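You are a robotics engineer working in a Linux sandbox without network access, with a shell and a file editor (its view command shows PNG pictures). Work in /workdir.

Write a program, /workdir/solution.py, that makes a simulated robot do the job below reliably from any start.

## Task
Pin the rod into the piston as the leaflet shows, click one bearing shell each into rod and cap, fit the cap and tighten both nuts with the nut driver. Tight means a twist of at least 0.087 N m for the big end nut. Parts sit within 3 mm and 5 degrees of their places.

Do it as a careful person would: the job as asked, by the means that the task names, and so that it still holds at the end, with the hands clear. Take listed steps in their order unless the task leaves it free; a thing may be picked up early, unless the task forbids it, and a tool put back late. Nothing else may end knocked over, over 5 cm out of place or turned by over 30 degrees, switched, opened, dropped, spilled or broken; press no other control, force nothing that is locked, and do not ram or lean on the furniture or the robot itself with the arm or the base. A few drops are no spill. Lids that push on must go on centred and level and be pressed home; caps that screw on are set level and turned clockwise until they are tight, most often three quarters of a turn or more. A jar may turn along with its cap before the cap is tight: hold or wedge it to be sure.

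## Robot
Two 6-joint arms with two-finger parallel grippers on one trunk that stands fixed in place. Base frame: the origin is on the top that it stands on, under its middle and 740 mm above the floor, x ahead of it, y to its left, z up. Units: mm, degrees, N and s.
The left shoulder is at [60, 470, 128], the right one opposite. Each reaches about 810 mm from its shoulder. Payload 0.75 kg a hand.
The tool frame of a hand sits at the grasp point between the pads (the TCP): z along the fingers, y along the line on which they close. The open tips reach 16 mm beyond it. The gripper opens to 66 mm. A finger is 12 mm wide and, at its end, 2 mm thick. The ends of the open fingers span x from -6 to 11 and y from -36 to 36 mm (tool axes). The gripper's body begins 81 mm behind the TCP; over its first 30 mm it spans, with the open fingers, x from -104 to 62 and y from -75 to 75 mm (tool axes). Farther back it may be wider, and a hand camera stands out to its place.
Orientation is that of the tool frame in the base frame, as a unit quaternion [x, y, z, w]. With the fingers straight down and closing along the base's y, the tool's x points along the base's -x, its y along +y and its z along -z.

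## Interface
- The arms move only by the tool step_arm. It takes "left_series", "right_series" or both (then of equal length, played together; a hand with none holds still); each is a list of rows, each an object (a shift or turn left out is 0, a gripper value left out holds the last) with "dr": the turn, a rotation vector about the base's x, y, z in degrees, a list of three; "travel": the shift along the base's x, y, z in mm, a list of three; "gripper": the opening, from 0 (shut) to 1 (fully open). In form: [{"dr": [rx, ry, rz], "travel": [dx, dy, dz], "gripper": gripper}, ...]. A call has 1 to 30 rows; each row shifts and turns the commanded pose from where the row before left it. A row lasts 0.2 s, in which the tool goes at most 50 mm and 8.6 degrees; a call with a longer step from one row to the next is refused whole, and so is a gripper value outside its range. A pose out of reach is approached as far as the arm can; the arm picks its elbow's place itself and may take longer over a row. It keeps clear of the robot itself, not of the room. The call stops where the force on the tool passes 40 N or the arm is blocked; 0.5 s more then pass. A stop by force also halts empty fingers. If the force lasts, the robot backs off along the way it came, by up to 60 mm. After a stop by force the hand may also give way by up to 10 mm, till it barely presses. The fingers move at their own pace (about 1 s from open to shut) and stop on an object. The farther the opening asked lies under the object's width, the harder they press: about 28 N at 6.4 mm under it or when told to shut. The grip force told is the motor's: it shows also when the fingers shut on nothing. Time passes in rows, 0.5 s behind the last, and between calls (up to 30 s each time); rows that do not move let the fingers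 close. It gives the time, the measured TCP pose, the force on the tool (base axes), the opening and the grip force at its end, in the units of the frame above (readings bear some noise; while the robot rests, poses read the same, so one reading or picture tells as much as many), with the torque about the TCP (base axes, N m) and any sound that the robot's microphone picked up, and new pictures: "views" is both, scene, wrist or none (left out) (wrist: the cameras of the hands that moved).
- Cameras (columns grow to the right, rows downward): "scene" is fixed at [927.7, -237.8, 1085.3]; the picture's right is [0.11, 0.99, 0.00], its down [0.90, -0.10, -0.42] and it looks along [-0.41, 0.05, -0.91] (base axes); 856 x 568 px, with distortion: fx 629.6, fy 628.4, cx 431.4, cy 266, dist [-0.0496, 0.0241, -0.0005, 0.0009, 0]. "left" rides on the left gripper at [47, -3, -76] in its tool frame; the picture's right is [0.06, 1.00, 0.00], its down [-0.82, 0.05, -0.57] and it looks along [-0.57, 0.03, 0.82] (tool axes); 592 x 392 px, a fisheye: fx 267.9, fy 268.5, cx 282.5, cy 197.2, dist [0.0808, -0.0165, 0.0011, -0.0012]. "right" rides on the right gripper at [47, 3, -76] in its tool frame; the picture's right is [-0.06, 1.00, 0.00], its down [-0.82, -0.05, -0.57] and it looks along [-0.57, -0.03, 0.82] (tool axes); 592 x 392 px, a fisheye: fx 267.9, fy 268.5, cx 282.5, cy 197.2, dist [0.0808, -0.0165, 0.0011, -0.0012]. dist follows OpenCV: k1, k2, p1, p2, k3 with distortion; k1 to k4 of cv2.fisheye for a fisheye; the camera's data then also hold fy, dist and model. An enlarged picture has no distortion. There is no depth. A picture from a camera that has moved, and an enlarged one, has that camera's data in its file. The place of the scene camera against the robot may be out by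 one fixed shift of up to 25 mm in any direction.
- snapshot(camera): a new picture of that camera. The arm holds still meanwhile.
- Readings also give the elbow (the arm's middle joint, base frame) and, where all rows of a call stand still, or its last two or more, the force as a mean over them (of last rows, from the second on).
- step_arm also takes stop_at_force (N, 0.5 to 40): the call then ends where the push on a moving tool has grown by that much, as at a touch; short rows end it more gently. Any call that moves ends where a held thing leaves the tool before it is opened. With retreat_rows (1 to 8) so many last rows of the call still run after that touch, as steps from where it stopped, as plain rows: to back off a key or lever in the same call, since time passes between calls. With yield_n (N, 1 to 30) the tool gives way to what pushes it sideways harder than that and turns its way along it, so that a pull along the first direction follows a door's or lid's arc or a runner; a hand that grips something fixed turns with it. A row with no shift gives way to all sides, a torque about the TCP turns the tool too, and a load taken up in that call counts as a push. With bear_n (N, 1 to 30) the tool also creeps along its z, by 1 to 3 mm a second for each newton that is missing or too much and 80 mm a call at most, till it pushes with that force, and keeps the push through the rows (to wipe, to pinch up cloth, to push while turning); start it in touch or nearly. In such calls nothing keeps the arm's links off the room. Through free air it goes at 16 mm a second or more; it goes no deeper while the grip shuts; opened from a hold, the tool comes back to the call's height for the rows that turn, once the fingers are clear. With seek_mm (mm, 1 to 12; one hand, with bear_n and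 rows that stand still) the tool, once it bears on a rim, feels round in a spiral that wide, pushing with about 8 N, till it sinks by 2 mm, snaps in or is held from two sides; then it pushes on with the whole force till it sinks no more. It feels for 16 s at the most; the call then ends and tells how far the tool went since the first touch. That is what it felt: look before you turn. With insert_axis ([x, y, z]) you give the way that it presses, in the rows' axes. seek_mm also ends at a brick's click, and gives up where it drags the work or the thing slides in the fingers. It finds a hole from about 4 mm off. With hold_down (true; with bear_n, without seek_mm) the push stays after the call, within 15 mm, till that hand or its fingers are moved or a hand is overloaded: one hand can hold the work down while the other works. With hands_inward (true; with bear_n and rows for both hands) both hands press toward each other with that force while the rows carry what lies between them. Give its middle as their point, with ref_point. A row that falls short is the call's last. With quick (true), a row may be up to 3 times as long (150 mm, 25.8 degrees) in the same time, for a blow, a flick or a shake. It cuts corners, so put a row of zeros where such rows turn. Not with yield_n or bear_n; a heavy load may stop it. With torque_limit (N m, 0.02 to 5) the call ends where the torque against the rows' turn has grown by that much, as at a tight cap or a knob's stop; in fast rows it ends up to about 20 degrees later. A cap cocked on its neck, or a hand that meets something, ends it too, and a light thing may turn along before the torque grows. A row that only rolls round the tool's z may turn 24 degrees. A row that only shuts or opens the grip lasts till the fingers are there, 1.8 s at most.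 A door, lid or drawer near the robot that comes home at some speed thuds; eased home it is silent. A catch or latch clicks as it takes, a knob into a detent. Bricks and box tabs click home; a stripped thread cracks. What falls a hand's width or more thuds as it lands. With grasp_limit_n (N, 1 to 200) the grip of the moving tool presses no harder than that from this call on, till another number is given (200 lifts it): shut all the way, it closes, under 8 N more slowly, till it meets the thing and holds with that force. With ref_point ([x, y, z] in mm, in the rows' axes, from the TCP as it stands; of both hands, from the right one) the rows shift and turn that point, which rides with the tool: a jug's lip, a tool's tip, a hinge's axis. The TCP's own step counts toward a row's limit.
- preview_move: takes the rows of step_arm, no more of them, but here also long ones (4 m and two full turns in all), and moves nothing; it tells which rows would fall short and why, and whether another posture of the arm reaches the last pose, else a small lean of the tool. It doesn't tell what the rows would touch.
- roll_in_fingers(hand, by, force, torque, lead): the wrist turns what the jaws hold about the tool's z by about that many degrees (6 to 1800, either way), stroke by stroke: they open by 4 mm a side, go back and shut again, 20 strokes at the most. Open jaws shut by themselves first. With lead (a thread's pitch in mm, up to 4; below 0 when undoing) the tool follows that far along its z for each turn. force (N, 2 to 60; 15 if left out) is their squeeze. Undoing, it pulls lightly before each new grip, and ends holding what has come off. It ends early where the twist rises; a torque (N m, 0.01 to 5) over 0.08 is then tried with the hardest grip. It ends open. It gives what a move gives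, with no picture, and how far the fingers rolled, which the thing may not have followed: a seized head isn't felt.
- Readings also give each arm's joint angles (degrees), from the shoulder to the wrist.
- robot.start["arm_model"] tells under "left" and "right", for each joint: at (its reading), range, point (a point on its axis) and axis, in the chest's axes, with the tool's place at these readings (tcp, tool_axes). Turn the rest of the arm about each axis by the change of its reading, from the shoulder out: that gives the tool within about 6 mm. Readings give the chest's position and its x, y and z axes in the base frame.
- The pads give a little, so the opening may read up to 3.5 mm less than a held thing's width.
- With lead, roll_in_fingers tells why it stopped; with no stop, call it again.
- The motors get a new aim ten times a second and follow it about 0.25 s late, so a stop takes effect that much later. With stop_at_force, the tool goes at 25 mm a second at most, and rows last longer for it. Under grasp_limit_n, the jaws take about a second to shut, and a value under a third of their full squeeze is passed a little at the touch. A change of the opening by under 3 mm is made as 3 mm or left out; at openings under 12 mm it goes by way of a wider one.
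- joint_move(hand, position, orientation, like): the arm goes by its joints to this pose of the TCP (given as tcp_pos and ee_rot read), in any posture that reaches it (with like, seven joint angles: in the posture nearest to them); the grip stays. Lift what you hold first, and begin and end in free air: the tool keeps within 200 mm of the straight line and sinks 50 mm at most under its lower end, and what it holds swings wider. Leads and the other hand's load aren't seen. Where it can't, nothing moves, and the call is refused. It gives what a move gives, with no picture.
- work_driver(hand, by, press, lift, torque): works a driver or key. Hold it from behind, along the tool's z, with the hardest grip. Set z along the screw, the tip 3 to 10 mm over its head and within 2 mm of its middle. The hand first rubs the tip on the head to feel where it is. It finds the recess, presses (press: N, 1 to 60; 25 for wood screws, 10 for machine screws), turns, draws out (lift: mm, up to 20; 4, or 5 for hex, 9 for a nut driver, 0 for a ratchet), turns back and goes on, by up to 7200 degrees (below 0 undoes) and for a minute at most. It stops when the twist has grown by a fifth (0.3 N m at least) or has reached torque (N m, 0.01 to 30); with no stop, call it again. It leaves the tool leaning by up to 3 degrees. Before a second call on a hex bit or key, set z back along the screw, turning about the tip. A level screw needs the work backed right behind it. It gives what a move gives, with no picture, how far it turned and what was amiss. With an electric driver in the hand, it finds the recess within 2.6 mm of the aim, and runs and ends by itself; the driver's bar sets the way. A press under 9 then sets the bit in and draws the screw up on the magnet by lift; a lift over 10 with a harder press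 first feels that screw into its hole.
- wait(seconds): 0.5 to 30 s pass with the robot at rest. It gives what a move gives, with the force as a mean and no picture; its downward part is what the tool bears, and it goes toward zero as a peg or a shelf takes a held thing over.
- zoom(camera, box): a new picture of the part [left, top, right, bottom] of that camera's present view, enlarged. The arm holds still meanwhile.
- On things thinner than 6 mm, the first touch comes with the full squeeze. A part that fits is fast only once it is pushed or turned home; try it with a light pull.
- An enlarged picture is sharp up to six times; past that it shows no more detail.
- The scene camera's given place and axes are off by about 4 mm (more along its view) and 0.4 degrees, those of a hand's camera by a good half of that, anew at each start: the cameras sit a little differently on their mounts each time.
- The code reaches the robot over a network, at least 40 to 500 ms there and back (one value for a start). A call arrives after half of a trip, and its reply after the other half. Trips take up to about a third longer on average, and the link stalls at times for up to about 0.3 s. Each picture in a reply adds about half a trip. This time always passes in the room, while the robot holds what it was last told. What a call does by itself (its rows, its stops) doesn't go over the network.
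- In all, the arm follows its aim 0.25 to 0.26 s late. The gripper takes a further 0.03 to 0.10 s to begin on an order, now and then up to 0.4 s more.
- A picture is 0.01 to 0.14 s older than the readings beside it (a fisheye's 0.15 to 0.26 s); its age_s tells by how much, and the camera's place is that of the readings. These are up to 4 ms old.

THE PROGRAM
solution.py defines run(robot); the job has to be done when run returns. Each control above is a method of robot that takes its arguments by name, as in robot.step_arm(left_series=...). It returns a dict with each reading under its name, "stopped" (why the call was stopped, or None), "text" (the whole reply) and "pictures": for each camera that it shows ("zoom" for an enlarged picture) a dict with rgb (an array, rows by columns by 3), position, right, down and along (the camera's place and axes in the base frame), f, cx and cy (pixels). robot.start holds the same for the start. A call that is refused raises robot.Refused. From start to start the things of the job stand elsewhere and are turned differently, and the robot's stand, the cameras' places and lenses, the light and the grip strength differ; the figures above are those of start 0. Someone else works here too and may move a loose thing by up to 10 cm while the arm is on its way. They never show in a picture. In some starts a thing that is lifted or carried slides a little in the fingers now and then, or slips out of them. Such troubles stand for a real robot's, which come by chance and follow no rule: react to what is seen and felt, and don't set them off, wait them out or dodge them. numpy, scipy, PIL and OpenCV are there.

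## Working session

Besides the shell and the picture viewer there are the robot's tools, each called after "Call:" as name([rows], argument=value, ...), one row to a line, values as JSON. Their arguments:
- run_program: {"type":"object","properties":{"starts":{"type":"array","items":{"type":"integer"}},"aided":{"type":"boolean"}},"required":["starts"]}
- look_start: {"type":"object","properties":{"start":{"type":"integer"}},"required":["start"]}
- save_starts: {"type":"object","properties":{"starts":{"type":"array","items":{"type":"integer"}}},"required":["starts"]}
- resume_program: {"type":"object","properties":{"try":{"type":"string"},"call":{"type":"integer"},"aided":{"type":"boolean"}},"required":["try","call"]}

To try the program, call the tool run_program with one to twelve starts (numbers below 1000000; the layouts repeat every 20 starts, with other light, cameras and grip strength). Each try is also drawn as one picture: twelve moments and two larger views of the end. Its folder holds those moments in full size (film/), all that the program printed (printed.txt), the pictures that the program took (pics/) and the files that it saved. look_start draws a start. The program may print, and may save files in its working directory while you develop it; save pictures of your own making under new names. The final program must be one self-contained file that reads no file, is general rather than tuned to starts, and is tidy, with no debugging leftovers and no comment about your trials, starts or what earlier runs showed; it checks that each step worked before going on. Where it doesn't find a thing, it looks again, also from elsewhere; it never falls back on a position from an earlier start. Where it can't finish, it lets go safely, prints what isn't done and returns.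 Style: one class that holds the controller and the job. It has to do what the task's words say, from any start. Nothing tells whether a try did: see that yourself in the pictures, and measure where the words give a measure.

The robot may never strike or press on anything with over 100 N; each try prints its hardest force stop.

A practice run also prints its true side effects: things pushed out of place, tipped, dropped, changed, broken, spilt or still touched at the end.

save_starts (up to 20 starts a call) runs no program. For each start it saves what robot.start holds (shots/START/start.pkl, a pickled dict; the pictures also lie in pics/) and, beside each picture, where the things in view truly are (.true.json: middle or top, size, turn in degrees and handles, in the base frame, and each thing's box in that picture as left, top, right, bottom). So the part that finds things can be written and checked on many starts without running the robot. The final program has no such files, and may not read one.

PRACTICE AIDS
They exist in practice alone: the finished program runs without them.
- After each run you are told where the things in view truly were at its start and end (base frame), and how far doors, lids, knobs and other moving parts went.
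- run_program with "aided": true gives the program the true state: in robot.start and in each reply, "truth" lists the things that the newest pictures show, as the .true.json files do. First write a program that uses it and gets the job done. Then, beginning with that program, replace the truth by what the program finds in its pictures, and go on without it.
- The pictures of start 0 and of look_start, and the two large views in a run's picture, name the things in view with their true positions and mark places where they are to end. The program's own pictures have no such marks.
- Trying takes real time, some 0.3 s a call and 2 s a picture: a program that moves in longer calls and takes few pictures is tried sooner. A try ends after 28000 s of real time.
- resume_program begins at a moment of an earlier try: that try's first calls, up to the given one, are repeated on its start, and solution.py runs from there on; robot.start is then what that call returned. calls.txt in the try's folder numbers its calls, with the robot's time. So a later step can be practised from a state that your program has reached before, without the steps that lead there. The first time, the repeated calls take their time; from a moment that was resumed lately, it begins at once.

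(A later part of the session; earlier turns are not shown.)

```bash
cd /workdir; cat src/e_job.py
```

```text
# ---------------------------------------------------------------- the job

NUTS = ("nut 1", "nut 2")
PARTS = ("piston", "rod", "pin", "cap", "shell 1", "shell 2", "driver", *NUTS)
HOME_DOUBTS = {"piston": spread((0.3, 0.3, 0.1), (0.1, 0.1, 1)), "rod": spread((0.7, 0.7, 0.2), (0.4, 0.4, 1.5)),
               "pin": spread((1.5, 0.2, 0.2), (0.01, 0.2, 0.2)), "cap": spread((0.8, 0.8, 0.2), (1, 0.3, 1.5)),
               "shell 1": spread((0.8, 0.3, 0.3), (6, 1, 1)), "shell 2": spread((0.8, 0.3, 0.3), (6, 1, 1)),
               "driver": spread((0.5, 0.5, 0.1), (0.7, 0.7, 5))}
ARM_DOUBTS = {"base": spread((15, 15, 3), (0.4, 0.4, 1)), "joints": spread((1, 0.6, 0.6), (3.5, 2.2, 3.5)),
              "rest": spread(0.4, (0.17, 0.17, 0.3)), "camera": spread(2.2, 0.2)}
PARKING = {"left": np.array([-25.0, -20, 90, 0, 100, 0]), "right": np.array([25.0, -20, 90, 0, 100, 0])}
LEAST_MOVES = np.array([0.12, 0.15, 0.25, 0.45, 0.3, 0.45])
MOVE_NOISE = spread(0.45, 0.13)
FRICTION_DOUBT = np.diag([0.01, 0.04, 0.04, 0.04, 0.04, 0.04, 0.03, 0.05, 0.06, 0.04, 0.04, 0.04]) ** 2
LIMIT = 60  # what costs more than this is not tried
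TWIST_GRIP = 10  # N; on the six-sided handle this carries well over the twist that makes a nut tight
HALVES, SIXTHS, WITHIN_SIXTH = spin(2, [0, 180]), spin(2, range(0, 360, 60)), spin(2, np.arange(-30, 30, 7.5))
FINGERTIPS = np.array([PAD + [0, 8, 0], PAD - [0, 8, 0], PAD - 15 * Z])


class Unfinished(Exception):
    """A step could not be done."""


class Missing(Unfinished):
    """A part has been looked for everywhere in vain."""


def hand_poses(point, tilt, heading, roll=0, depth=5):
    """Poses of the tool whose pads have the point so deep between them, for each tilt from straight down."""
    out = spin(2, heading) @ spin(1, 180 - np.asarray(tilt, float)) @ spin(2, roll) @ pose(depth * Z - PAD)
    out[..., :3, 3] += point
    return out


def grips(width, gap, points, tilts, headings, depth=3, turns=(np.eye(4),), mirror=False, avoid=None, rolls=(0, 180),
          cost=0, final=False):
    """Ways to hold a thing, in its own frame: how wide it is there, how far to open and the poses of the tool.

    Those that come near the boxes to avoid cost more. A final grip can put the thing in its place.
    """
    poses = np.array([hand_poses(*choice, depth) for choice in itertools.product(points, tilts, headings, rolls)])
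    if mirror:
        poses = np.r_[poses, np.diag([1, -1, 1, 1]) @ poses @ np.diag([1, -1, 1, 1])]
    poses = (np.reshape(turns, (-1, 1, 4, 4)) @ poses).reshape(-1, 4, 4)
    room = np.full(len(poses), 2) if avoid is None else clearance(poses, hand_body(gap), obstacles([(np.eye(4), avoid)]), 2)
    return Record(width=width, gap=gap, depth=depth, final=final, poses=poses, costs=cost + short_of(room, 2, 0.6))


def only(grip, poses, costs):
    """The same kind of grip at just these poses."""
    return Record(**dict(vars(grip), poses=poses, costs=costs))


def handling(name, boxes):
    """How a part is handled: its final grips, and the relay grips that get it from where it lies into one of those.

    A part with rests is put down in one of them in between; the others pass from hand to hand, leaning so far.
    """
    final, relay = functools.partial(grips, final=True), grips
    lean, rests, lying = 180, [], HALVES @ inv(ON_SIDE)
    if name == "piston":
        finals = [final(4.2, 12, [(-16.8, -28.3, 61.5)], (50, 52, 54, 56), [-29], 3, HALVES, True, rolls=[0])]
        relays = [*finals, relay(58, 66, [(0, -9, 56)], range(-20, 71, 10), [90], 3, HALVES, cost=1),
                  relay(18, 29, [(x, -9, 56) for x in (-20, 20)], range(0, 51, 10), [90], 3, HALVES, avoid=boxes, cost=5)]
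        rests = RESTS["piston"]
    elif name == "rod":
        finals = [final(21, 30, [(0, 0, z) for z in (-56, -63, -70, -84)], [*range(45, 81, 5), *range(90, 131, 10)],
                        (0, 180), avoid=boxes)]
        relays = [relay(20, 29, [(0, -7, -30), (0, -14, -27)], range(10, 41, 5), [90], 4, HALVES, avoid=boxes), *finals]
        lean = 10
    elif name == "pin":
        rolls, leans = spin(0, range(0, 360, 30)), spin(0, range(-20, 21, 5))[:, None] @ HALVES
        finals = [final(18, 25, [(23.5, 0, 0)], range(20, 56, 5), [180], 5.5, rolls)]
        relays = [relay(18, 25, [(0, 0, 0), (3, 0, 0)], range(5, 46, 5), [0], depth, leans, cost=6 - depth) for depth in (6, 3)]
        relays += [relay(18, 25, [(-22, 0, 0)], range(20, 56, 10), [0], 5.5, rolls),
                   relay(56, 64, [(0, 0, 0)], range(0, 56, 5), (90, -90), 3, cost=3)]
        lean = 90
    elif name == "cap":
        finals = [final(20, 30, [(0, -28.5, -12)], range(-30, 211, 5), [90], 3, HALVES, avoid=boxes)]
        relays = [*finals, relay(24, 34, [(-12, y, 2) for y in (-31, 31)], range(0, 51, 10), (90, -90), 3, lying)]
    elif name == "driver":
        turns = spin(2, range(0, 360, 30))
        finals = [final(30.5, 44, [(0, 0, 52), (0, 0, 58)], (55, 60, 65), [0], 9, turns, rolls=[0])]
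        relays = [relay(30.5, gap, [(0, 0, 54), (0, 0, 84)], range(50, 131, 16), [0], depth, spin(2, range(0, 360, 15)), cost=8 - depth)
                  for gap, depth in ((44, 8), (38, 3.5))]
        lean = 40
    elif name in NUTS:
        finals = [final(10, 18, [(0, 0, 7)], (44, 46, 48), [90], 2, SIXTHS, rolls=[0])]
        relays = [relay(10, 18, [(0, 0, 7)], range(0, 46, 5), [90], 2, SIXTHS),
                  relay(11.5, 19, [(0, 0, 5)], (40, 45, 50), [0], 0, HALVES, cost=5),
                  relay(9, 17, [(4.5, 0, 2)], range(0, 46, 5), (90, -90), 2, inv(ON_SIDE))]
        rests = RESTS["nut"]
    else:
        finals = [final(20.4, 30, [(0, -21.1, -2.5)], range(0, 76, 5), [90], 3.5, HALVES),
                  final(47, 53, [(x, 0, -2) for x in (-4, -8)], range(10, 61, 5), [0], 3.5, HALVES)]
        relays = [*finals, relay(20.4, 30, [(0, 0, -22.3)], range(130, 231, 10), [90], 6),
                  relay(2.5, 14, [(-22.3, 0, 4)], range(0, 51, 10), (90, -90), 3, spin(0, range(-60, 61, 20))[:, None] @ lying)]
        lean = 60
    return Record(finals=finals, relays=relays, lean=lean, rests=[T for T, _ in rests])


def pokes(point, way, tilts, headings):
    """Ways to press on a point of a thing with the shut fingertips, whose foremost corner then lies there."""
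    out = grips(0, 0, [(0, 0, 0)], tilts, headings, -0.7)
    corners = out.poses[:, :3, 0] * 4.9
    out.poses[:, :3, 3] += point - corners * np.sign(corners @ way)[:, None]
    return out


def slanted_poses(place, gap, angles):
    """For rows of heading, tilt, side tilt and roll, the tool's poses round a nut at a place, just clear of the ground."""
    out = spin(2, angles[:, 0]) @ spin(1, 180 - angles[:, 1]) @ spin(0, angles[:, 2]) @ spin(2, angles[:, 3])
    up = out[:, 2, :3]
    out[:, :3, 3] = place - np.einsum("nij,nj->ni", out[:, :3, :3], PAD - 1.5 * Z - 4 * up * X)
    out[:, 2, 3] = place[2] + 1.3 - (up * (PAD - np.sign(up) * [4.9, gap / 2 + 0.4, 0])).sum(1)
    return out


def skewed_poses(poses, depth, angles):
    """These poses of the tool, turned between the pads by rows of angles: about the vertical, then its own y and x."""
    out = poses @ pose(PAD - depth * Z) @ spin(1, angles[:, 1]) @ spin(0, angles[:, 2])
    out[:, :, :3] = spin(2, angles[:, 0]) @ out[:, :, :3]
    return out @ pose(depth * Z - PAD)


def clash(first, first_poses, second, second_poses):
    """How much each pair of grips on one thing gets in each other's way, also while one hand comes or goes."""
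    boxes, cost = obstacles([(np.eye(4), hand_boxes(first.gap))]), 0
    for leaving, coming, want in ((0, 0, 6), (0, 40, 10), (35, 0, 10)):
        relative = np.linalg.inv(backed(first_poses, leaving))[:, None] @ backed(second_poses, coming)
        cost += short_of(clearance(relative, hand_body(second.gap), boxes, want), want, want / 4)
    return cost.reshape(len(first_poses), -1)


def grounded(grip, rest):
    """How much each pose of a grip is hindered by the ground on which the thing lies in this rest."""
    return short_of(clearance(rest @ grip.poses, hand_body(grip.gap), obstacles([(np.eye(4), GROUND_BOXES[0])]), 3), 3, 0.8)


def between_pads(held, scale=1.0):
    """The doubt about a thing that the fingers hold at this pose."""
    C = carried(inv(pose(PAD - 4 * Z)) @ held)
    return C @ spread((0.7, 0.2, 0.7), (1.2, 2.5, 0.8)) @ C.T * scale ** 2


def in_world(doubt, T):
    """A doubt that is told in the world's axes, in those of a thing at this pose."""
    C = carried(pose(turn=turn_of(T)))
    return C @ doubt @ C.T


def backed(T, distance):
    """The pose of a tool that has backed away along its fingers."""
    return T @ pose(-distance * Z)


def screwed(angle):
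    """The move of a nut that is turned clockwise by so many degrees."""
    return pose(-angle / 360 * PITCH * Z, -angle * Z)


def eased(count):
    """About so many shares of a way, up to 1, that start and end gently."""
    share = np.linspace(0, 1, int(count) + 2)[1:]
    return share - 0.12 * np.sin(2 * np.pi * share)


def short_of(have, want, scale):
    return (np.maximum(want - have, 0) / scale) ** 2


class PistonJob:
    """Drives the two arms and builds the piston and rod."""

    def __init__(self, robot):
        self.robot = robot
        self.lenses = robot.start["pictures"]
        self.models = {"board": board_model(), "leaflet": leaflet_model(), "piston": piston_model(), "rod": rod_model(),
                       "pin": pin_model(), "cap": cap_model(), "shell 1": shell_model(), "shell 2": shell_model(),
                       "driver": driver_model(), "nut 1": nut_model(), "nut 2": nut_model()}
        self.handling = {name: handling(name, self.models[name].boxes) for name in PARTS}
        self.things = {name: Record(pose=pose(place), parent=None, shape=self.models[name].shape)
                       for name, place in {"board": (0, 0, 0), **HOMES}.items()}
        self.lost, self.clicked, self.backdrop = set(), False, None
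        doubts = {**dict.fromkeys((*PARTS, "scene camera"), spread(1, 1)), **HOME_DOUBTS,
                  **{f"{side} {key}": doubt for side in SIDES for key, doubt in ARM_DOUBTS.items()}}
        self.slots = {name: slice(6 * k, 6 * k + 6) for k, name in enumerate(doubts)}
        self.doubt = block_diag(*doubts.values())
        self.arms = {}
        for side in SIDES:
            posture = read_posture(robot.start, side)
            self.arms[side] = Record(posture=posture, command=tool_pose(side, posture - sag(posture)), base=np.eye(4),
                                     offsets=np.zeros(6), rest=np.zeros(6), bias=np.zeros(6), play=np.zeros(6),
                                     friction_doubt=FRICTION_DOUBT, grip=None, snags=[])
            self.things[side] = Record(pose=np.eye(4), parent=None, shape=None)
            self.things[side + " camera"] = Record(pose=CAMERA_MOUNTS[side], parent=side, shape=None)
        self.take_in(robot.start)

    # ------------------------------------------------------------ what is known, and how well

    def take_in(self, reply):
        """Notes the readings of a reply, and whether the fingers still hold what they took."""
        self.clicked |= "snap" in (reply.get("heard") or "")
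        for side, arm in self.arms.items():
            self.note_posture(side, read_posture(reply, side))
            arm.gap = reply[side + "_finger_gap"]
            self.things[side].shape = hand_shape(round(arm.gap))
        for side, arm in self.arms.items():
            name = self.load(side)
            if name and arm.gap < 0.45 * arm.grip.width:
                self.put(name, self.where(name), spread(1, 1))
                self.miss_thing(name, "slipped out of the fingers")
        return reply

    def check(self, holds, complaint):
        if not holds:
            raise Unfinished(complaint)

    def miss_thing(self, name, how):
        self.lost.add(name)
        raise Unfinished(f"the {name} {how}")

    def note_posture(self, side, posture):
        """What the arm's model leaves unexplained is forgotten as the arm moves on."""
        arm = self.arms[side]
        kept = np.exp(-norm((posture - arm.posture) * LEVERS) / 200)
        self.forget(side + " rest", kept, ARM_DOUBTS["rest"])
        arm.posture, arm.rest = posture, arm.rest * kept
        kept = kept ** 0.25
        arm.bias, arm.play = arm.bias * kept, arm.play * kept
        arm.friction_doubt = kept ** 2 * arm.friction_doubt + (1 - kept ** 2) * FRICTION_DOUBT
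        self.things[side].pose = self.true_pose(side, posture)

    def forget(self, name, kept, doubt):
        slot = self.slots[name]
        self.doubt[slot] *= kept
        self.doubt[:, slot] *= kept
        self.doubt[slot, slot] += (1 - kept ** 2) * doubt

    def true_pose(self, side, posture):
        arm = self.arms[side]
        return arm.base @ tool_pose(side, posture + arm.offsets) @ pose(*arm.rest.reshape(2, 3))

    def posture(self, side, T):
        """The readings at which the tool truly has this pose."""
        arm = self.arms[side]
        return posture_for(side, inv(arm.base) @ T @ inv(pose(*arm.rest.reshape(2, 3)))) - arm.offsets

    def where(self, name):
        return world_pose(self.things, name)

    def holder(self, name):
        """The hand that carries a thing, or None."""
        return next((side for side in SIDES if side in lineage(self.things, name)), None)

    def load(self, side):
        """The part that a hand's fingers hold, or None."""
        return next((name for name in PARTS if name in self.things and self.things[name].parent == side), None)

    def offset(self, name, T):
        """The shift and the turn by which a thing is off a pose, in that pose's axes."""
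        return twist_of(inv(T) @ self.where(name)).reshape(2, 3)

    def near(self, name, places, shift, turn):
        """Whether a thing is within so many mm and degrees of one of these places."""
        offsets = np.array([self.offset(name, T) for T in np.reshape(places, (-1, 4, 4))])
        return (np.linalg.norm(offsets, axis=2) < [shift, turn]).all(1).any()

    def root(self, name):
        """The part that a thing is built onto, or the thing itself."""
        return [link for link in lineage(self.things, name) if link not in SIDES][-1]

    def twist_rows(self, name):
        """How the twist of a thing or a tool depends on all that is in doubt."""
        rows = np.zeros((6, len(self.doubt)))
        if name in SIDES:
            posture = self.arms[name].posture + self.arms[name].offsets
            rows[:, self.slots[name + " base"]] = carried(tool_pose(name, posture))
            rows[:, self.slots[name + " joints"]] = jacobian(name, posture)
            name += " rest"
        rows[:, self.slots[name]] = np.eye(6)
        return rows

    def learn(self, result):
        """Takes in what a fit found out about its free things."""
        rows = np.concatenate([self.twist_rows(name) for name in result.poses])
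        prior = rows @ self.doubt @ rows.T
        gain = np.linalg.solve(prior, rows @ self.doubt).T
< truncated lines 292-577 >
...name), height * Z)
                command += give(side, posture, weight * tool_pose(side, posture)[2, :3], middle)
        return command

    def commands(self, side, way):
        """The commands that bring the joints to these postures in turn, in spite of their sag and friction."""
        arm = self.arms[side]
        moves = np.diff(np.r_[[arm.posture], way], axis=0)
        rest = np.array([self.holding(side, posture) for posture in way])
        return rest + np.sign(moves) * (slack(way, moves) + arm.play)

    def adapt(self, side, aim, moves):
        """Learns about sag and friction from how near a move through free air came to its aim."""
        arm, back = self.arms[side], np.linalg.inv(jacobian(side, aim))
        noise = back @ MOVE_NOISE @ back.T + np.diag(np.where(np.abs(moves) > 0.5 * LEAST_MOVES, 0.02, 0.15) ** 2)
        rows = np.c_[np.eye(6), np.diag(np.sign(moves))]
        gain = np.linalg.solve(rows @ arm.friction_doubt @ rows.T + noise, rows @ arm.friction_doubt).T
        step = gain @ (aim - arm.posture).clip(-1, 1)
        arm.bias, arm.play = arm.bias + step[:6], arm.play + step[6:]
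        arm.friction_doubt = arm.friction_doubt - gain @ rows @ arm.friction_doubt + 0.03 * FRICTION_DOUBT

    def follow(self, side, corners, step, **options):
        """Goes through these postures at about step mm a row, easing in and out."""
        corners = np.array([self.arms[side].posture, *corners])
        lengths = np.r_[0, np.cumsum(np.linalg.norm(np.diff(corners, axis=0) * LEVERS, axis=1))]
        share = eased(lengths[-1] / step * 1.3)
        way = np.array([np.interp(share * lengths[-1], lengths, joint) for joint in corners.T]).T
        return self.play(side, self.commands(side, way), **options)

    def command(self, side, posture):
        """Gives the joints a new command close to the last; this is more exact than rows are."""
        arm, T = self.arms[side], tool_pose(side, posture)
        if joint_room(posture, JOINT_ENDS) > 0:
            try:
                like = np.insert(posture * JOINT_SIGNS[side], 2, 0).tolist()
                reply = self.take_in(self.robot.joint_move(hand=side, position=T[:3, 3].tolist(), like=like,
                                                           orientation=Rotation.from_matrix(T[:3, :3]).as_quat().tolist()))
                arm.command = tool_pose(side, arm.posture) if reply["stopped"] else T
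                return reply
            except self.robot.Refused:
                pass
        return self.play(side, np.linspace(posture_for(side, arm.command), posture, 3)[1:], yield_n=30)

    def move(self, side, goal, push=None):
        """A short, straight move of the tool to a pose, through free air or with a push (N) on what it meets."""
        now, aim = self.arms[side].posture, self.posture(side, goal)
        aim[3::2] = np.clip(now + (aim - now + 180) % 360 - 180, *JOINT_ENDS.T)[3::2]
        self.check(np.abs(aim - now).max() < 50, f"the {side} arm would have to swing round")
        lead = 0 if push is None else give(side, aim, push @ goal[:3, :3])
        reply = self.command(side, self.commands(side, aim[None])[0] + lead)
        if push is None:
            self.check(not reply["stopped"], f"the {side} hand met something")
            self.adapt(side, aim, aim - now)
        return reply

    def glide(self, side, goal, step=12, push=None):
        """Goes straight to a pose in short moves, which keep closer to the line than a long one does."""
        start = self.things[side].pose
        twist = twist_of(inv(start) @ goal).reshape(2, 3)
        count = int(norm(twist[0]) / step) + 1
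        for k in range(count):
            self.move(side, start @ pose(*twist * (k + 1) / count), push)

    def shove(self, side, goal, way, force, most, step=2.5):
        """Pushes on along a way to a pose, harder while that sticks; returns how far the tool stayed behind."""
        def behind():
            return (goal - self.things[side].pose)[:3, 3] @ way

        while behind() > 0.8 and force <= most:
            rest = max(behind() - step, 0)
            self.move(side, pose(-rest * way) @ goal, force * way)
            force = max(force + np.clip(0.7 * (behind() - rest), -1, 2), 0)
        return behind()

    def widest_arc(self, sides, centre, tools, gap, without):
        """The longest clockwise stroke round the z of a centre: the hand, its first pose on the centre and the angle."""
        turns, arcs = spin(2, np.arange(0, -360, -5)), []
        for side, T in itertools.product(sides, tools):
            poses = centre @ turns @ T
            cost, postures = self.strain(side, poses, gap, without), self.posture(side, poses)
            good = (cost < 3.5) & (np.abs(postures - np.roll(postures, 1, 0)).max(1) < 25)
            for k in np.nonzero(good)[0]:
                count = int(np.cumprod(np.roll(good, -k)[:25]).sum())
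                arcs.append((count - np.roll(cost, -k)[:count].mean(), side, turns[k] @ T, 5.0 * (count - 1)))
        self.check(arcs, "no hand has room to turn there")
        return max(arcs, key=lambda arc: arc[0])[1:]

    def orbit(self, side, centre, T, angle, step):
        """The postures in which the tool swings clockwise round a stud from its pose T on that."""
        return self.posture(side, np.array([centre @ screwed(share * angle) @ T for share in eased(abs(angle) / step)]))

    def stroke(self, side, centre, T, angle, force, wide):
        """Shuts the fingers, swings them round a stud, opens them and swings back; returns their gap while shut.

        The shut fingers bear down, or a socket would creep up and off its nut.
        """
        arm, way = self.arms[side], self.orbit(side, centre, T, angle, 17)
        out, back = np.split(self.commands(side, np.r_[way, way[-2::-1]]), [len(way)])
        out += [give(side, posture, -5 * tool_pose(side, posture)[2, :3]) for posture in way]
        stopped = self.play(side, [posture_for(side, arm.command), *out], {0: 20}, grasp_limit_n=force)["stopped"]
        gap, end = arm.gap, centre @ screwed(angle) @ T
        if stopped:
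            self.bear(side)
        elif self.miss(side, end, PAD)[2] > 2:
            self.move(side, end, -9 * Z)
        self.play(side, [posture_for(side, arm.command), *back], {0: wide}, quick=True, grasp_limit_n=200)
        self.move(side, centre @ T)
        return gap

    def bear(self, side, push=0 * Z, point=PAD):
        """Lets the arm rest where it is, or push from there with a point of the tool."""
        arm = self.arms[side]
        lead = give(side, arm.posture, push @ self.things[side].pose[:3, :3], point)
        return self.command(side, self.holding(side, arm.posture) + lead)

    def miss(self, side, goal, points):
        """How far these points of the tool are, in the world, from where they are at the goal."""
        return apply(self.things[side].pose, points) - apply(goal, points)

    def settle(self, side, goal, way, tolerance=0.5, points=FINGERTIPS, tries=5):
        """Comes to a pose along a way, again and again till the points lie close to their places across that way."""
        arm, way = self.arms[side], unit(way)
        for attempt in range(tries):
            aim = self.posture(side, goal)
            moves = aim - self.posture(side, pose(-3 * way) @ goal)
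            moves = np.where(moves < 0, -1, 1) * np.maximum(np.abs(moves), LEAST_MOVES)
            if attempt or (goal - self.things[side].pose)[:3, 3] @ way < 5:
                self.move(side, self.true_pose(side, aim - moves))
            self.move(side, goal)
            miss = self.miss(side, goal, points)
            miss = np.linalg.norm(miss - 0.6 * np.outer(miss @ way, way), axis=1).max()
            if miss < tolerance * (1 + 0.12 * attempt):
                break
        return miss

    def fingers(self, side, gap):
        """Opens or shuts the fingers; returns their gap."""
        self.take_in(self.robot.step_arm(**{side + "_series": [{"gripper": float(np.clip(gap / 66, 0, 1))}]},
                                         grasp_limit_n=200))
        return self.arms[side].gap

    # ------------------------------------------------------------ keeping clear

    def surroundings(self, side, without=()):
        """The boxes that this arm has to keep out of."""
        other, base = OTHER[side], self.arms[side].base
        placed = [(self.where(name), self.models[name].boxes) for name in self.things if name in self.models
                  and self.holder(name) != side and not set(without) & set(lineage(self.things, name))]
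        placed += [(base, ROOM_BOXES), (base @ pose(SHOULDERS[other]), FOOT_BOXES)]
        if "ground" not in without:
            placed.append((np.eye(4), GROUND_BOXES))
        if other not in without:
            placed += self.arm_boxes(other, self.arms[other].posture)
        return obstacles(placed)

    def arm_boxes(self, side, posture):
        arm = self.arms[side]
        placed = [(arm.base @ T, boxes) for T, boxes in zip(links(side, posture + arm.offsets), ARM_BOXES)]
        return placed + [(self.true_pose(side, posture), hand_boxes(arm.gap))]

    def travel(self, side, goal, gap=None, margin=20):
        """Goes to a pose or a posture through free air; the fingers change their gap as it sets out."""
        arm, boxes = self.arms[side], self.surroundings(side)
        bodies = [(np.eye(4), hand_body(round(arm.gap)), 0 if gap is None else 0.2)]
        bodies += [] if gap is None else [(np.eye(4), hand_body(round(gap)), 0)]
        bodies += [(inv(self.things[side].pose) @ self.where(name), self.body(name), 0)
                   for name in PARTS if name in self.things and self.holder(name) == side]

        def level(postures):
            """The piston hangs by the rim of its skirt, so it has to stay upright."""
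            if self.load(side) != "piston" or not arm.grip.final:
                return postures
            held = self.things["piston"].pose
            return self.posture(side, flattened(self.true_pose(side, postures) @ held, 1) @ inv(held))

        def room(postures):
            postures = level(postures)
            tools, gone = self.true_pose(side, postures), np.linalg.norm((postures - arm.posture) * LEVERS, axis=1)
            return np.min([clearance(tools @ T, body, boxes, margin + 1) + fading * gone for T, body, fading in bodies]
                          + [arm_clearance(side, postures + arm.offsets, arm.base, boxes, margin + 1),
                             15 * joint_room(postures, JOINT_ENDS)], 0)

        goal = goal if goal.ndim == 1 else self.posture(side, goal)
        path = room(goal[None])[0] > 0.5 and (plan_path(arm.posture, goal, room, margin)
                                              or plan_path(arm.posture, goal, room, margin / 3))
        arm.snags += [goal] * (0 if path else 10)
        self.check(path, f"there is no free way for the {side} arm")
        way = level(np.concatenate([between(a, b, 14) for a, b in zip(path, path[1:])]))
        stopped = self.follow(side, way, 30 if self.load(side) else 45, gaps={0: gap})["stopped"]
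        self.check(not stopped and norm((arm.posture - goal) * LEVERS) < 40, f"the {side} arm did not get to its goal")
        if self.load(side):
            self.unsettle(self.load(side), in_world(spread((0.2, 0.2, 1.2), 0.3), self.where(self.load(side))))

    def park(self, side):
        if norm(self.arms[side].posture - PARKING[side]) > 5:
            self.travel(side, PARKING[side], margin=30)

    def strain(self, side, poses, gap, without=(), want=3, limit=LIMIT, ends=JOINT_RANGE):
        """How awkward each pose of the tool is: near the end of a joint's range, near something, or where it failed before."""
        arm, boxes = self.arms[side], self.surroundings(side, (OTHER[side], *without))
        postures = self.posture(side, poses)
        room = joint_room(postures, ends)
        cost = short_of(room, 30, 30) + short_of(room, 9, 5) + short_of(room, 1, 0.15) + short_of(poses[:, 2, 0], 0, 1)
        for snag in arm.snags:
            cost += 3 * (np.linalg.norm((postures - snag) * LEVERS, axis=1) < 40)
        near = cost < limit
        if near.any():
            cost[near] += short_of(clearance(poses[near], hand_body(gap), boxes, want), want, want / 3.75)
            near = cost < limit
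        if near.any():
            room = arm_clearance(side, postures[near] + arm.offsets, arm.base, boxes, 18)
            cost[near] += short_of(room, 18, 6) + short_of(room, 3, 0.5)
        return cost

    def viewpoint(self, side, spot, distance, swing=0, roll=0):
        """A pose from which a hand's camera sees a spot, and how awkward or hidden it is."""
        dice, out = np.random.default_rng(1), spot - apply(self.arms[side].base, SHOULDERS[side])
        heading = np.degrees(np.arctan2(out[1], out[0])) + swing + dice.normal(0, 12, 200)
        poses = hand_poses(spot, dice.uniform(15, 60, 200), heading, roll) @ pose((distance / 3, 0, -distance))
        boxes, ahead = self.surroundings(side), apply(inv(poses[0]), spot)
        cost = self.strain(side, poses, 66) + short_of(clearance(poses, hand_body(66), boxes, 45), 45, 8)
        sight = np.linspace(CAMERA_MOUNTS[side][:3, 3], ahead, 32)
        for short in (15, 50):
            cost += 8 * (clearance(poses, bundled(sight[np.linalg.norm(sight - ahead, axis=1) > short], 6.0), boxes, 1) < 0)
        return poses[cost.argmin()], cost.min()

    def look_over(self, spot, distance):
        """Brings a free hand's camera to where it sees a spot; returns the hand, or None if neither gets there."""
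        choices = [(*self.viewpoint(side, spot, distance, swing, roll), side)
                   for side in SIDES if not self.load(side) for swing in (0, -40, 40) for roll in (0, -100, 100)]
        T, cost, side = min(choices, key=lambda choice: choice[1])
        if cost < 45:
            self.park(OTHER[side])
            self.travel(side, T, gap=66, margin=30)
            self.orient(side)
            return side

    def orient(self, side):
        """Learns from a wide view of the board where a hand truly is; returns that view."""
        self.pause()
        view = self.view(side)
        self.unsettle(side + " rest", 3 * ARM_DOUBTS["rest"])
        self.recognise([view], (), ("board", *(name for name in set(HOMES) - self.lost if self.at_home(name))))
        return view

    def at_home(self, name):
        return name in HOMES and norm(self.where(name)[:3, 3] - HOMES[name]) < 8

    def calibrate(self, side):
        """Learns how the arm's readings are off, from a few views of the board."""
        spot = np.array([-20, 60 if side == "left" else -60, 70])
        for distance, swing, roll in ((230, 0, 0), (200, 35, 30), (170, -35, -30), (150, 0, 0)):
            self.travel(side, self.viewpoint(side, spot, distance, swing, roll)[0], margin=35)
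            self.spot_nuts(self.orient(side))
        self.park(side)
```

```bash
cd /workdir; cat src/g_leaflet.py
```

```text
    # ------------------------------------------------------------ the steps of the leaflet

    def turn_piston(self):
        """Turns the piston round in its fixture, so that the open end of its bore faces the robot."""
        seat, way = HALVES[1], [20 * Z, 56 * Z - 54 * X]
        if self.sits("piston", seat, 2.5, 4):
            return
        side, _ = self.fetch("piston", way, [seat], way)
        self.travel(side, self.tool_for("piston", pose(way[1]) @ seat))
        self.look([side], ["piston"])
        self.glide(side, self.tool_for("piston", pose(24 * Z) @ seat))
        for _ in range(5):
            self.look([side, "scene"], ["piston"])
            self.bring("piston", pose(16.5 * Z) @ seat, -Z, [(0, 20, 15), (0, -20, 15)], 0.5)
            if all(self.advance("piston", pose(height * Z) @ seat, -Z) < 2.5 for height in (11, 5, -1)):
                break
            self.advance("piston", pose(22 * Z) @ seat, Z)
            self.loosened("piston")
        else:
            raise Unfinished("the piston does not go into its fixture")
        self.let_go("piston", spread((0.6, 0.6, 0.4), (0.4, 0.4, 2)), seat)
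        self.expect("piston", self.look([side, "scene"], ["piston"]))
        self.check(self.sits("piston", seat, 2.5, 4), "the piston does not sit in its fixture")

    def rod_seat(self):
        """Where the rod belongs: its small end at the piston's bore and its big end between the fixture's posts."""
        bore = apply(self.where("piston"), PIN_HEIGHT * Z)
        up = unit((PIN_HEIGHT + ROD_LENGTH) * Z - bore)
        across = unit(np.cross(up, 2 * X - self.where("piston")[:3, 0]))
        return frame(bore + ROD_LENGTH * up, np.cross(across, up), across, up)

    def rod_offset(self):
        """How far the rod's small end lies from the middle of the piston's bore, in the piston's axes."""
        return apply(inv(self.where("piston")) @ self.where("rod"), -ROD_LENGTH * Z) - PIN_HEIGHT * Z

    def set_rod(self):
        """Stands the rod in the piston, its small end between the bosses."""
        small_end = [(0, 8, -133), (0, -8, -133)]
        if self.sits("rod", self.rod_seat() @ HALVES, 3, 3) and norm(self.rod_offset()[1:]) < 1.8:
            return
        side, k = self.fetch("rod", [42 * Z], self.rod_seat() @ HALVES, [42 * Z])

        def above(height):
            return pose(height * Z) @ self.rod_seat() @ HALVES[k]

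        self.travel(side, self.tool_for("rod", above(44)))
        for _ in range(5):
            self.look([side, "scene"], ["rod", "piston"])
            self.bring("rod", above(35), -Z, small_end)
            if all(self.advance("rod", above(height), -Z) < 2.5 for height in (27, 19, 12, 5)):
                break
            self.advance("rod", above(40), Z)
            self.loosened("rod")
        else:
            raise Unfinished("the rod does not go into the piston")
        for attempt in range(5):
            self.look([side], ["rod", "piston"])
            self.bring("rod", above(2), -Z, small_end, 0.4)
            self.advance("rod", above(-1.5), -Z)
            self.bear(side)
            self.look([side], ["rod", "piston"])
            if abs(self.rod_offset()[1]) < 0.6 or attempt == 4:
                break
            self.advance("rod", above(5), Z)
        self.let_go("rod", spread(0.5, 0.4))
        self.expect("rod", self.look([side, "scene"], ["rod", "piston"]))
        self.check(norm(self.rod_offset()[1:]) < 1.8, "the rod's small end is off the piston's bore")

    def insert_pin(self):
        """Slides the pin through the near boss and the rod."""
        rolls, before = pose(PIN_HEIGHT * Z) @ spin(0, range(0, 360, 5)), [-46 * X, 10 * Z - 52 * X]
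        self.locate("pin")
        shift = self.offset("pin", self.where("piston") @ rolls[0])[0]
        if not self.holder("pin") and norm(shift[1:]) < 2.5 and shift[0] < 48:
            return self.put("pin", pose(shift[0] * X) @ rolls[0], spread((2, 0.1, 0.1), 0.1), "piston")
        side, k = self.fetch("pin", [25 * Z], self.where("piston") @ pose(15 * X) @ rolls, before)

        def out_by(distance):
            return self.where("piston") @ pose(distance * X) @ rolls[k]

        self.travel(side, self.tool_for("pin", pose(before[1]) @ out_by(15)))
        for _ in range(6):
            self.look([side, "scene"], ["pin", "piston", "rod"])
            self.move(side, self.tool_for("pin", out_by(62)))
            self.look([side], ["pin", "piston"])
            self.bring("pin", out_by(58.5), X, [-28 * X])
            if self.feed("pin", [out_by(d) for d in (56, 53.5, 50)], X, (0, 1, 3)):
                if self.feed("pin", [out_by(d) for d in (45, 41, 37, 33, 27, 21, 15)], X, (0, 2, 4, 6, 8)):
                    break
            self.glide(side, self.tool_for("pin", out_by(64)), 6)
            self.loosened("pin")
            self.jolt(0.5, 0.1)
        else:
            raise Unfinished("the pin does not go into its bore")
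        out = self.offset("pin", out_by(0))[0, 0]
        self.let_go("pin", spread((3, 0.1, 0.1), 0.1), pose(out * X) @ rolls[k], "piston")

    def push_pin(self):
        """Pushes the pin home with the shut fingertips."""
        tips = pokes((27, 0, PIN_HEIGHT - 1), -X, range(34, 56, 4), range(160, 201, 10))
        side, T = self.handier({side: self.grip_costs(side, "piston", tips, [self.where("piston")], [-24 * X])[0]
                                for side in SIDES}, tips.poses)
        self.travel(side, self.where("piston") @ pose((self.things["pin"].pose[0, 3] + 10) * X) @ T, gap=0)
        for attempt in range(5):
            seen = self.look([side], ["pin", "piston"])
            out = self.things["pin"].pose[0, 3]
            if attempt and seen and out < 1.4:
                return
            self.settle(side, self.where("piston") @ pose((max(out, 0) + 2) * X) @ T, X, 0.8)
            out = self.shove(side, self.where("piston") @ T, X, 3, 11)
            self.bear(side)
            self.move(side, self.where("piston") @ pose((out + 13) * X) @ T)
            self.put("pin", pose((out + 0.7, 0, PIN_HEIGHT)), spread((2, 0.1, 0.1), 0.1), "piston")
            self.unsettle("piston", spread((0.5, 0.5, 0.05), (0.1, 0.1, 1)))
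            self.jolt(0.5, 0.1)
        raise Unfinished("the pin does not go home")

    def rattle_rod(self, kept):
        """Notes that the pinned rod, and the cap on it, may have shifted in their play; kept is what is still known."""
        self.rattle("rod", pose(SPLIT_FACE * Z), spread((0.9, 0.9, 0.15), (0.4, 0.4, 0.8)), kept)
        if self.things["cap"].parent == "rod":
            self.rattle("cap", pose(0.2 * Z) @ spin(0, 180), spread((0.25, 0.25, 0.3), (0.4, 0.2, 0.3)), kept)

    def fit_shell(self, name, host):
        """Clicks a bearing shell into the rod or the cap."""
        if host == "rod":
            self.rattle_rod(0.3)

        def lies_in(shift, turn):
            return self.sits(name, self.where(host) @ HALVES, shift, turn)

        if not lies_in(2.5, 7):
            self.lay_shell(name, host)
            self.check(lies_in(2.5, 7), f"the {name} lies askew in the {host}")
        self.attach(name, host)
        self.press_shell(name, host)
        self.check(lies_in(2.5, 5) if self.clicked else lies_in(0.5, 2), f"the {name} does not click into the {host}")
        self.rattle(name, np.eye(4), spread(0.15, 0.3), 0.3)
        self.clicked = False

    def lay_shell(self, name, host):
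        side, k = self.fetch(name, [25 * Z], self.where(host) @ pose(9 * Z) @ HALVES, [33 * Z])

        def above(height):
            return self.where(host) @ pose(height * Z) @ HALVES[k]

        self.travel(side, self.tool_for(name, above(42)))
        self.look([side, "scene"], [name, host])
        self.glide(side, self.tool_for(name, above(22)))
        self.expect(name, self.look([side], [name, host]) or self.look([side, "scene"], [name]))
        self.bring(name, above(14), -Z, [(0, 20, -10), (0, -20, -10)])
        self.advance(name, above(9), -Z)
        self.clicked = False
        self.let_go(name, spread((1, 0.2, 0.5), (4, 1, 1)), pose(0.6 * Z) @ HALVES[k], host)
        self.expect(name, self.look([side, "scene"], [name, host]))

    def press_shell(self, name, host):
        """Presses a shell down into its bore, harder and harder, till it clicks."""
        side, T = self.point_at(host, (0, 0, -SHELL_BORE), range(15, 61, 5))
        self.look([side], [host])
        self.settle(side, pose(3 * Z) @ self.where(host) @ T, -Z, 0.8)
        for force in (0, 8, 14, 19, 24, 29):
            if self.move(side, pose(-1 * Z) @ self.where(host) @ T, -force * Z)["stopped"] or self.clicked:
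                break
        self.bear(side)
        self.move(side, pose(20 * Z) @ self.where(host) @ T)
        self.rattle(name, np.eye(4), spread((0.8, 0.3, 0.5), (1.5, 0.7, 0.7)), 0)
        self.unsettle(host, spread((0.5, 0.5, 0.1), 0.3))
        self.jolt(0.5, 0.1)
        self.expect(name, self.look([side, "scene"], [name, host]))

    def fit_cap(self):
        """Turns the cap over and lowers it over the studs."""
        seats, holes = spin(0, 180) @ HALVES, [(0, STUD_Y, 0), (0, -STUD_Y, 0)]
        if self.sits("cap", self.where("rod") @ seats, 2, 2):
            return self.attach("cap", "rod")
        side, k = self.fetch("cap", [38 * Z], self.where("rod") @ pose(5 * Z) @ seats, [35 * Z])

        def above(height):
            return self.where("rod") @ pose(height * Z) @ seats[k]

        def height():
            return apply(inv(self.where("rod")) @ self.where("cap"), holes)[:, 2].max()

        self.travel(side, self.tool_for("cap", above(STUD_TOP + 18)))
        for _ in range(6):
            self.rattle_rod(0.7)
            self.look([side, "scene"], ["cap", "rod"])
            self.move(side, self.tool_for("cap", above(STUD_TOP + 8)))
            self.look([side], ["cap", "rod"])
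            self.bring("cap", above(STUD_TOP + 2), -Z, holes, 0.45)
            self.advance("cap", above(STUD_TOP - 5), -Z)
            self.loosened("cap")
            if self.look([side, "scene"], ["cap", "rod"]) and height() < STUD_TOP - 2.5:
                break
            self.advance("cap", above(STUD_TOP + 8), Z)
            self.loosened("cap")
        else:
            raise Unfinished("the cap does not go over the studs")
        self.feed("cap", [above(height) for height in (20, 14, 8, 1)], -Z, (0, 2, 4))
        self.let_go("cap", spread((0.3, 0.3, 2), (1, 0.5, 0.5)), seats[k], "rod")
        self.expect("cap", self.look([side, "scene"], ["cap", "rod"]))
        self.check(height() < 2.5, "the cap does not sit on the rod")

    def stud(self, end, height=0):
        """The frame on the stud at the rod's end towards y (end 1) or away from it (-1), so far above the split face."""
        T = self.where("rod")
        return T @ spin(2, 180 * (T[0, 0] < 0)) @ pose((0, end * STUD_Y, height))

    def height(self, name):
        """How far above the rod's split face a thing is."""
        return self.offset(name, self.where("rod"))[0, 2]

    def on_stud(self, name, end, height, doubt):
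        """Notes that a thing stands upright on a stud, turned as it is."""
        yaw = flattened(inv(self.stud(end)) @ self.where(name))[:3, :3]
        self.put(name, inv(self.where("rod")) @ self.stud(end, height) @ frame(0 * Z, *yaw.T), doubt, "rod")

    def look_at_stud(self, cameras, end, names, kept=0.7, turned=()):
        """Looks at the named things on or over a stud."""
        self.rattle_rod(kept)
        box = box_points(np.array([(-20, 20, -22, 22, -5, 125 if "driver" in names else 46)]), 999)
        return self.look(cameras, [*names, "cap"], apply(self.stud(end) @ pose(-8 * end * Y), box), ("board", "rod"), turned)

    def left_on_stud(self, name, end):
        """Looks whether a nut that has left the fingers sits on the stud."""
        last, side = self.where(name), self.look_over(self.stud(end, STUD_TOP)[:3, 3], 70)
        self.on_stud(name, end, STUD_TOP - 1, spread((0.2, 0.2, 0.6), 0.5))
        seen = self.look_at_stud([side, "scene"] if side else ["scene"], end, [name], 0, [name])
        if not seen:
            self.put(name, last, spread(1, 1))
        return seen

    def start_nut(self, name, end):
        """Sets a nut on a stud and gives it its first part of a turn with the fingers."""
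        if name not in self.things or not self.holder(name):
            if name in self.things and self.height(name) > 0 and self.left_on_stud(name, end):
                return self.lost.discard(name)
            self.lost.add(name)
        side, _ = self.fetch(name, [20 * Z], self.stud(end, STUD_TOP) @ spin(2, range(0, 60, 10)), [15 * Z])
        _, T, angle = self.widest_arc([side], self.stud(end, STUD_TOP), [inv(self.things[name].pose)], 18, ["rod"])
        yaw = flattened(T @ self.things[name].pose)[:3, :3]

        def above(height):
            return self.stud(end, STUD_TOP + height) @ frame(0 * Z, *yaw.T) @ spin(2, -0.15 * angle)

        self.travel(side, self.tool_for(name, above(14)))
        self.expect(name, self.look_at_stud([side], end, [name]) or self.look_at_stud([side, "scene"], end, [name]))
        for _ in range(6):
            self.move(side, self.tool_for(name, above(6)))
            self.expect(name, self.look_at_stud([side, "scene"], end, [name]))
            self.bring(name, above(2.5), -Z, [(0, 0, 0)], 0.45)
            self.advance(name, above(-2), -Z)
            self.loosened(name)
            seen = self.look_at_stud([side, "scene"], end, [name])
            shift = self.offset(name, above(0))[0]
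            if seen and shift[2] < -0.3 and norm(shift[:2]) < 1.5:
                break
        else:
            raise Unfinished(f"the {name} does not take to its stud")
        T = inv(self.stud(end)) @ self.tool_for(name, above(-1.5))
        self.play(side, self.commands(side, self.orbit(side, self.stud(end), T, 0.8 * angle, 4.5)))
        self.on_stud(name, end, STUD_TOP - 1.2, spread((0.1, 0.1, 0.4), 0.2))
        self.draw_back(side)
        self.expect(name, self.look_at_stud([side, "scene"], end, [name], 0.3, [name]))

    def fetch_driver(self, places):
        """Takes the driver out of its holder or off a nut."""
        self.locate("driver")
        on_nut = self.where("driver")[2, 3] > SPLIT_FACE
        return self.fetch("driver", [(18 if on_nut else 38) * Z], places, [15 * Z])

    def seat_driver(self, name, end):
        """Stands the driver on a nut."""
        sockets = spin(2, 30) @ SIXTHS
        side, k = self.fetch_driver(self.where(name) @ sockets)

        def above(height):
            return self.where(name) @ pose((NUT_HEIGHT + height) * Z) @ sockets[k]

        def sinks(depth):
            self.advance("driver", above(-depth), -Z)
            self.loosened("driver")
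            seen = self.look_at_stud([side, "scene"], end, ["driver"])
            return seen and self.offset("driver", above(-depth))[0, 2] < 2.6

        self.travel(side, self.tool_for("driver", above(13)))
        self.look_at_stud([side, "scene"], end, ["driver"], 0.3, ["driver"])
        for attempt in range(6):
            self.move(side, self.tool_for("driver", above(5)))
            self.unsettle(name, spread((0.05, 0.05, 0.2), 0))
            self.look_at_stud([side, "scene"], end, [name, "driver"], 0.7, [name, "driver"] if attempt else [name])
            k = np.argmin([norm(self.offset("driver", self.where(name) @ T)[1]) for T in sockets])
            self.bring("driver", above(1.8), -Z, [(0, 0, 0)], 0.35)
            if sinks(4.5) and sinks(SOCKET_DEPTH + 1):
                break
        else:
            self.move(side, self.tool_for("driver", above(13)))
            raise Unfinished(f"the driver does not go onto the {name}")
        self.on_stud("driver", end, self.height(name) + NUT_HEIGHT - SOCKET_DEPTH, spread((0.15, 0.15, 0.4), (0.3, 0.3, 3)))
        self.draw_back(side)

    def tighten(self, name, end):
        """Turns the driver on a nut, stroke by stroke, till the nut sits on the cap and the handle slips in the fingers.

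        The squeeze of the fingers sets the twist at which it slips.
        """
        if "driver" in self.lost or self.holder("driver") or norm(self.offset("driver", self.stud(end))[0, :2]) > 5:
            self.seat_driver(name, end)
        tools = hand_poses((0, 0, 57), range(50, 71, 5), 0, 0, 9)
        side, T, arc = self.widest_arc(SIDES, self.stud(end, CAP_BOSS + 4), tools, 44, ["driver"])
        self.park(OTHER[side])

        def centre():
            return self.stud(end, self.height("driver"))

        def turn(angle, count):
            """Makes so many strokes; returns by how much the driver stayed behind them, up to a sixth of a turn."""
            for _ in range(count):
                self.expect("driver", self.stroke(side, centre(), T, angle, TWIST_GRIP, 44) > 24)
                self.things["driver"].pose = self.things["driver"].pose @ screwed(angle)
            expected = self.where("driver")
            self.on_stud("driver", end, self.height("driver"), spread((0.15, 0.15, 0.15 + 0.05 * count), 0.3))
            self.jolt(0.6, 0.1)
            self.expect("driver", self.look_at_stud([side, "scene"], end, ["driver"], 0.5, ["driver"]))
            self.put(name, self.things["driver"].pose @ pose((SOCKET_DEPTH - NUT_HEIGHT) * Z, 30 * Z), spread(0.3, 0.2), "rod")
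            return (self.offset("driver", expected)[1, 2] + 10) % 60 - 10

        self.travel(side, backed(centre() @ T, 35), gap=44)
        self.arms[side].grip = self.handling["driver"].finals[0]
        turn(0, 0)
        self.glide(side, centre() @ T)
        stalls = 0
        for _ in range(30):
            left = (self.height("driver") + SOCKET_DEPTH - NUT_HEIGHT - CAP_BOSS) / PITCH * 360
            if left > arc + 90 and not stalls:
                stalls = int(turn(arc, int(np.clip((left - 90) / arc, 1, 4))) > 20)
            else:
                stalls = stalls + 1 if turn(min(arc, 40), 1) > min(arc, 40) / 2 else 0
            if stalls == 2:
                break
        self.draw_back(side)
        self.check(stalls == 2 and left < 500, f"the {name} does not get tight")

    def stow_driver(self):
        """Puts the driver back into its holder."""
        seats = pose(HOMES["driver"]) @ spin(2, range(0, 360, 15))
        if self.sits("driver", seats, 3, 12):
            return
        side, k = self.fetch_driver(pose(5 * Z) @ seats)

        def above(height):
            return pose(height * Z) @ seats[k]

        self.travel(side, self.tool_for("driver", above(HOLDER_DEPTH + 14)))
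        for _ in range(5):
            self.look([side, "scene"], ["driver"])
            self.move(side, self.tool_for("driver", above(HOLDER_DEPTH + 6)))
            self.look([side], ["driver"])
            self.bring("driver", above(HOLDER_DEPTH + 2), -Z, [(0, 0, 0)])
            if all(self.advance("driver", above(height), -Z) < 2.6 for height in (25, 17, 9, 1)):
                break
            self.glide(side, self.tool_for("driver", above(HOLDER_DEPTH + 8)))
            self.loosened("driver")
        else:
            raise Unfinished("the driver does not go into its holder")
        self.let_go("driver", HOME_DOUBTS["driver"], seats[k])
        self.expect("driver", self.look([side, "scene"], ["driver"]))

    # ------------------------------------------------------------ the whole job

    def prepare(self):
        """Finds the board, the leaflet and the nuts, and learns how the arms and their cameras are off."""
        view = self.view("scene")
        self.find_board(view)
        self.find_leaflet(view)
        self.spot_nuts(view)
        for side in SIDES:
            self.find_mount(side, self.robot.start["pictures"][side])
            self.park(side)
        for side in SIDES:
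            self.calibrate(side)
        self.backdrop = Record(picture=self.view("scene").picture, parts=[self.corners(name) for name in HOMES])

    def steps(self):
        """What has to be done, in the leaflet's order."""
        yield "finding the parts", self.prepare
        yield "turning the piston's open side to the robot", self.turn_piston
        yield "setting the rod into the piston", self.set_rod
        yield "putting the pin in", self.insert_pin
        yield "pushing the pin home", self.push_pin
        yield "clicking a shell into the rod", functools.partial(self.fit_shell, "shell 2", "rod")
        yield "clicking a shell into the cap", functools.partial(self.fit_shell, "shell 1", "cap")
        yield "fitting the cap", self.fit_cap
        nuts = sorted(NUTS, key=lambda name: -self.where(name)[1, 3] if name in self.things else 0)
        for step, text in ((self.start_nut, "starting"), (self.tighten, "tightening")):
            for name, end in zip(nuts, (1, -1)):
                yield f"{text} the {name}", functools.partial(step, name, end)
        yield "putting the driver back", self.stow_driver

    def recover(self):
        """Frees the hands after a mishap, and sees whether the board or the leaflet has moved."""
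        for side, arm in self.arms.items():
            self.command(side, self.holding(side, arm.posture).clip(*(JOINT_ENDS + [0.1, -0.1]).T))
            if arm.grip and not self.load(side):
                self.draw_back(side)
        for name in filter(None, map(self.load, SIDES)):
            self.pull_free(name)
        if "leaflet" in self.things:
            for side in SIDES:
                if not self.load(side):
                    self.park(side)
            self.follow_board()
            self.find_leaflet(self.view("scene"))

    def withdraw(self):
        """Puts down what the hands still hold, and takes them clear."""
        for side in SIDES:
            if self.load(side):
                self.lay_aside(self.load(side))
            self.park(side)

    def attempt(self, step, tries):
        """Does a step, and again after a mishap; returns what went wrong in the end, or None."""
        trouble = None
        for _ in range(tries):
            try:
                if trouble:
                    self.recover()
                return step()
            except (Unfinished, self.robot.Refused) as error:
                hopeless = isinstance(error, Missing) and str(error) == trouble
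                trouble = str(error) or "a call was refused"
                print(f"Trouble: {trouble}.")
                if hopeless:
                    break
        return trouble

    def run(self):
        steps = self.steps()
        for text, step in steps:
            if self.attempt(step, 8):
                print("Not done:", ", ".join([text] + [text for text, _ in steps]) + ".")
                break
        else:
            print("The rod is pinned into the piston, both shells and the cap are in, and both nuts are tight.")
        if self.attempt(self.withdraw, 4):
            print("The hands could not be taken clear.")


def run(robot):
    PistonJob(robot).run()
```

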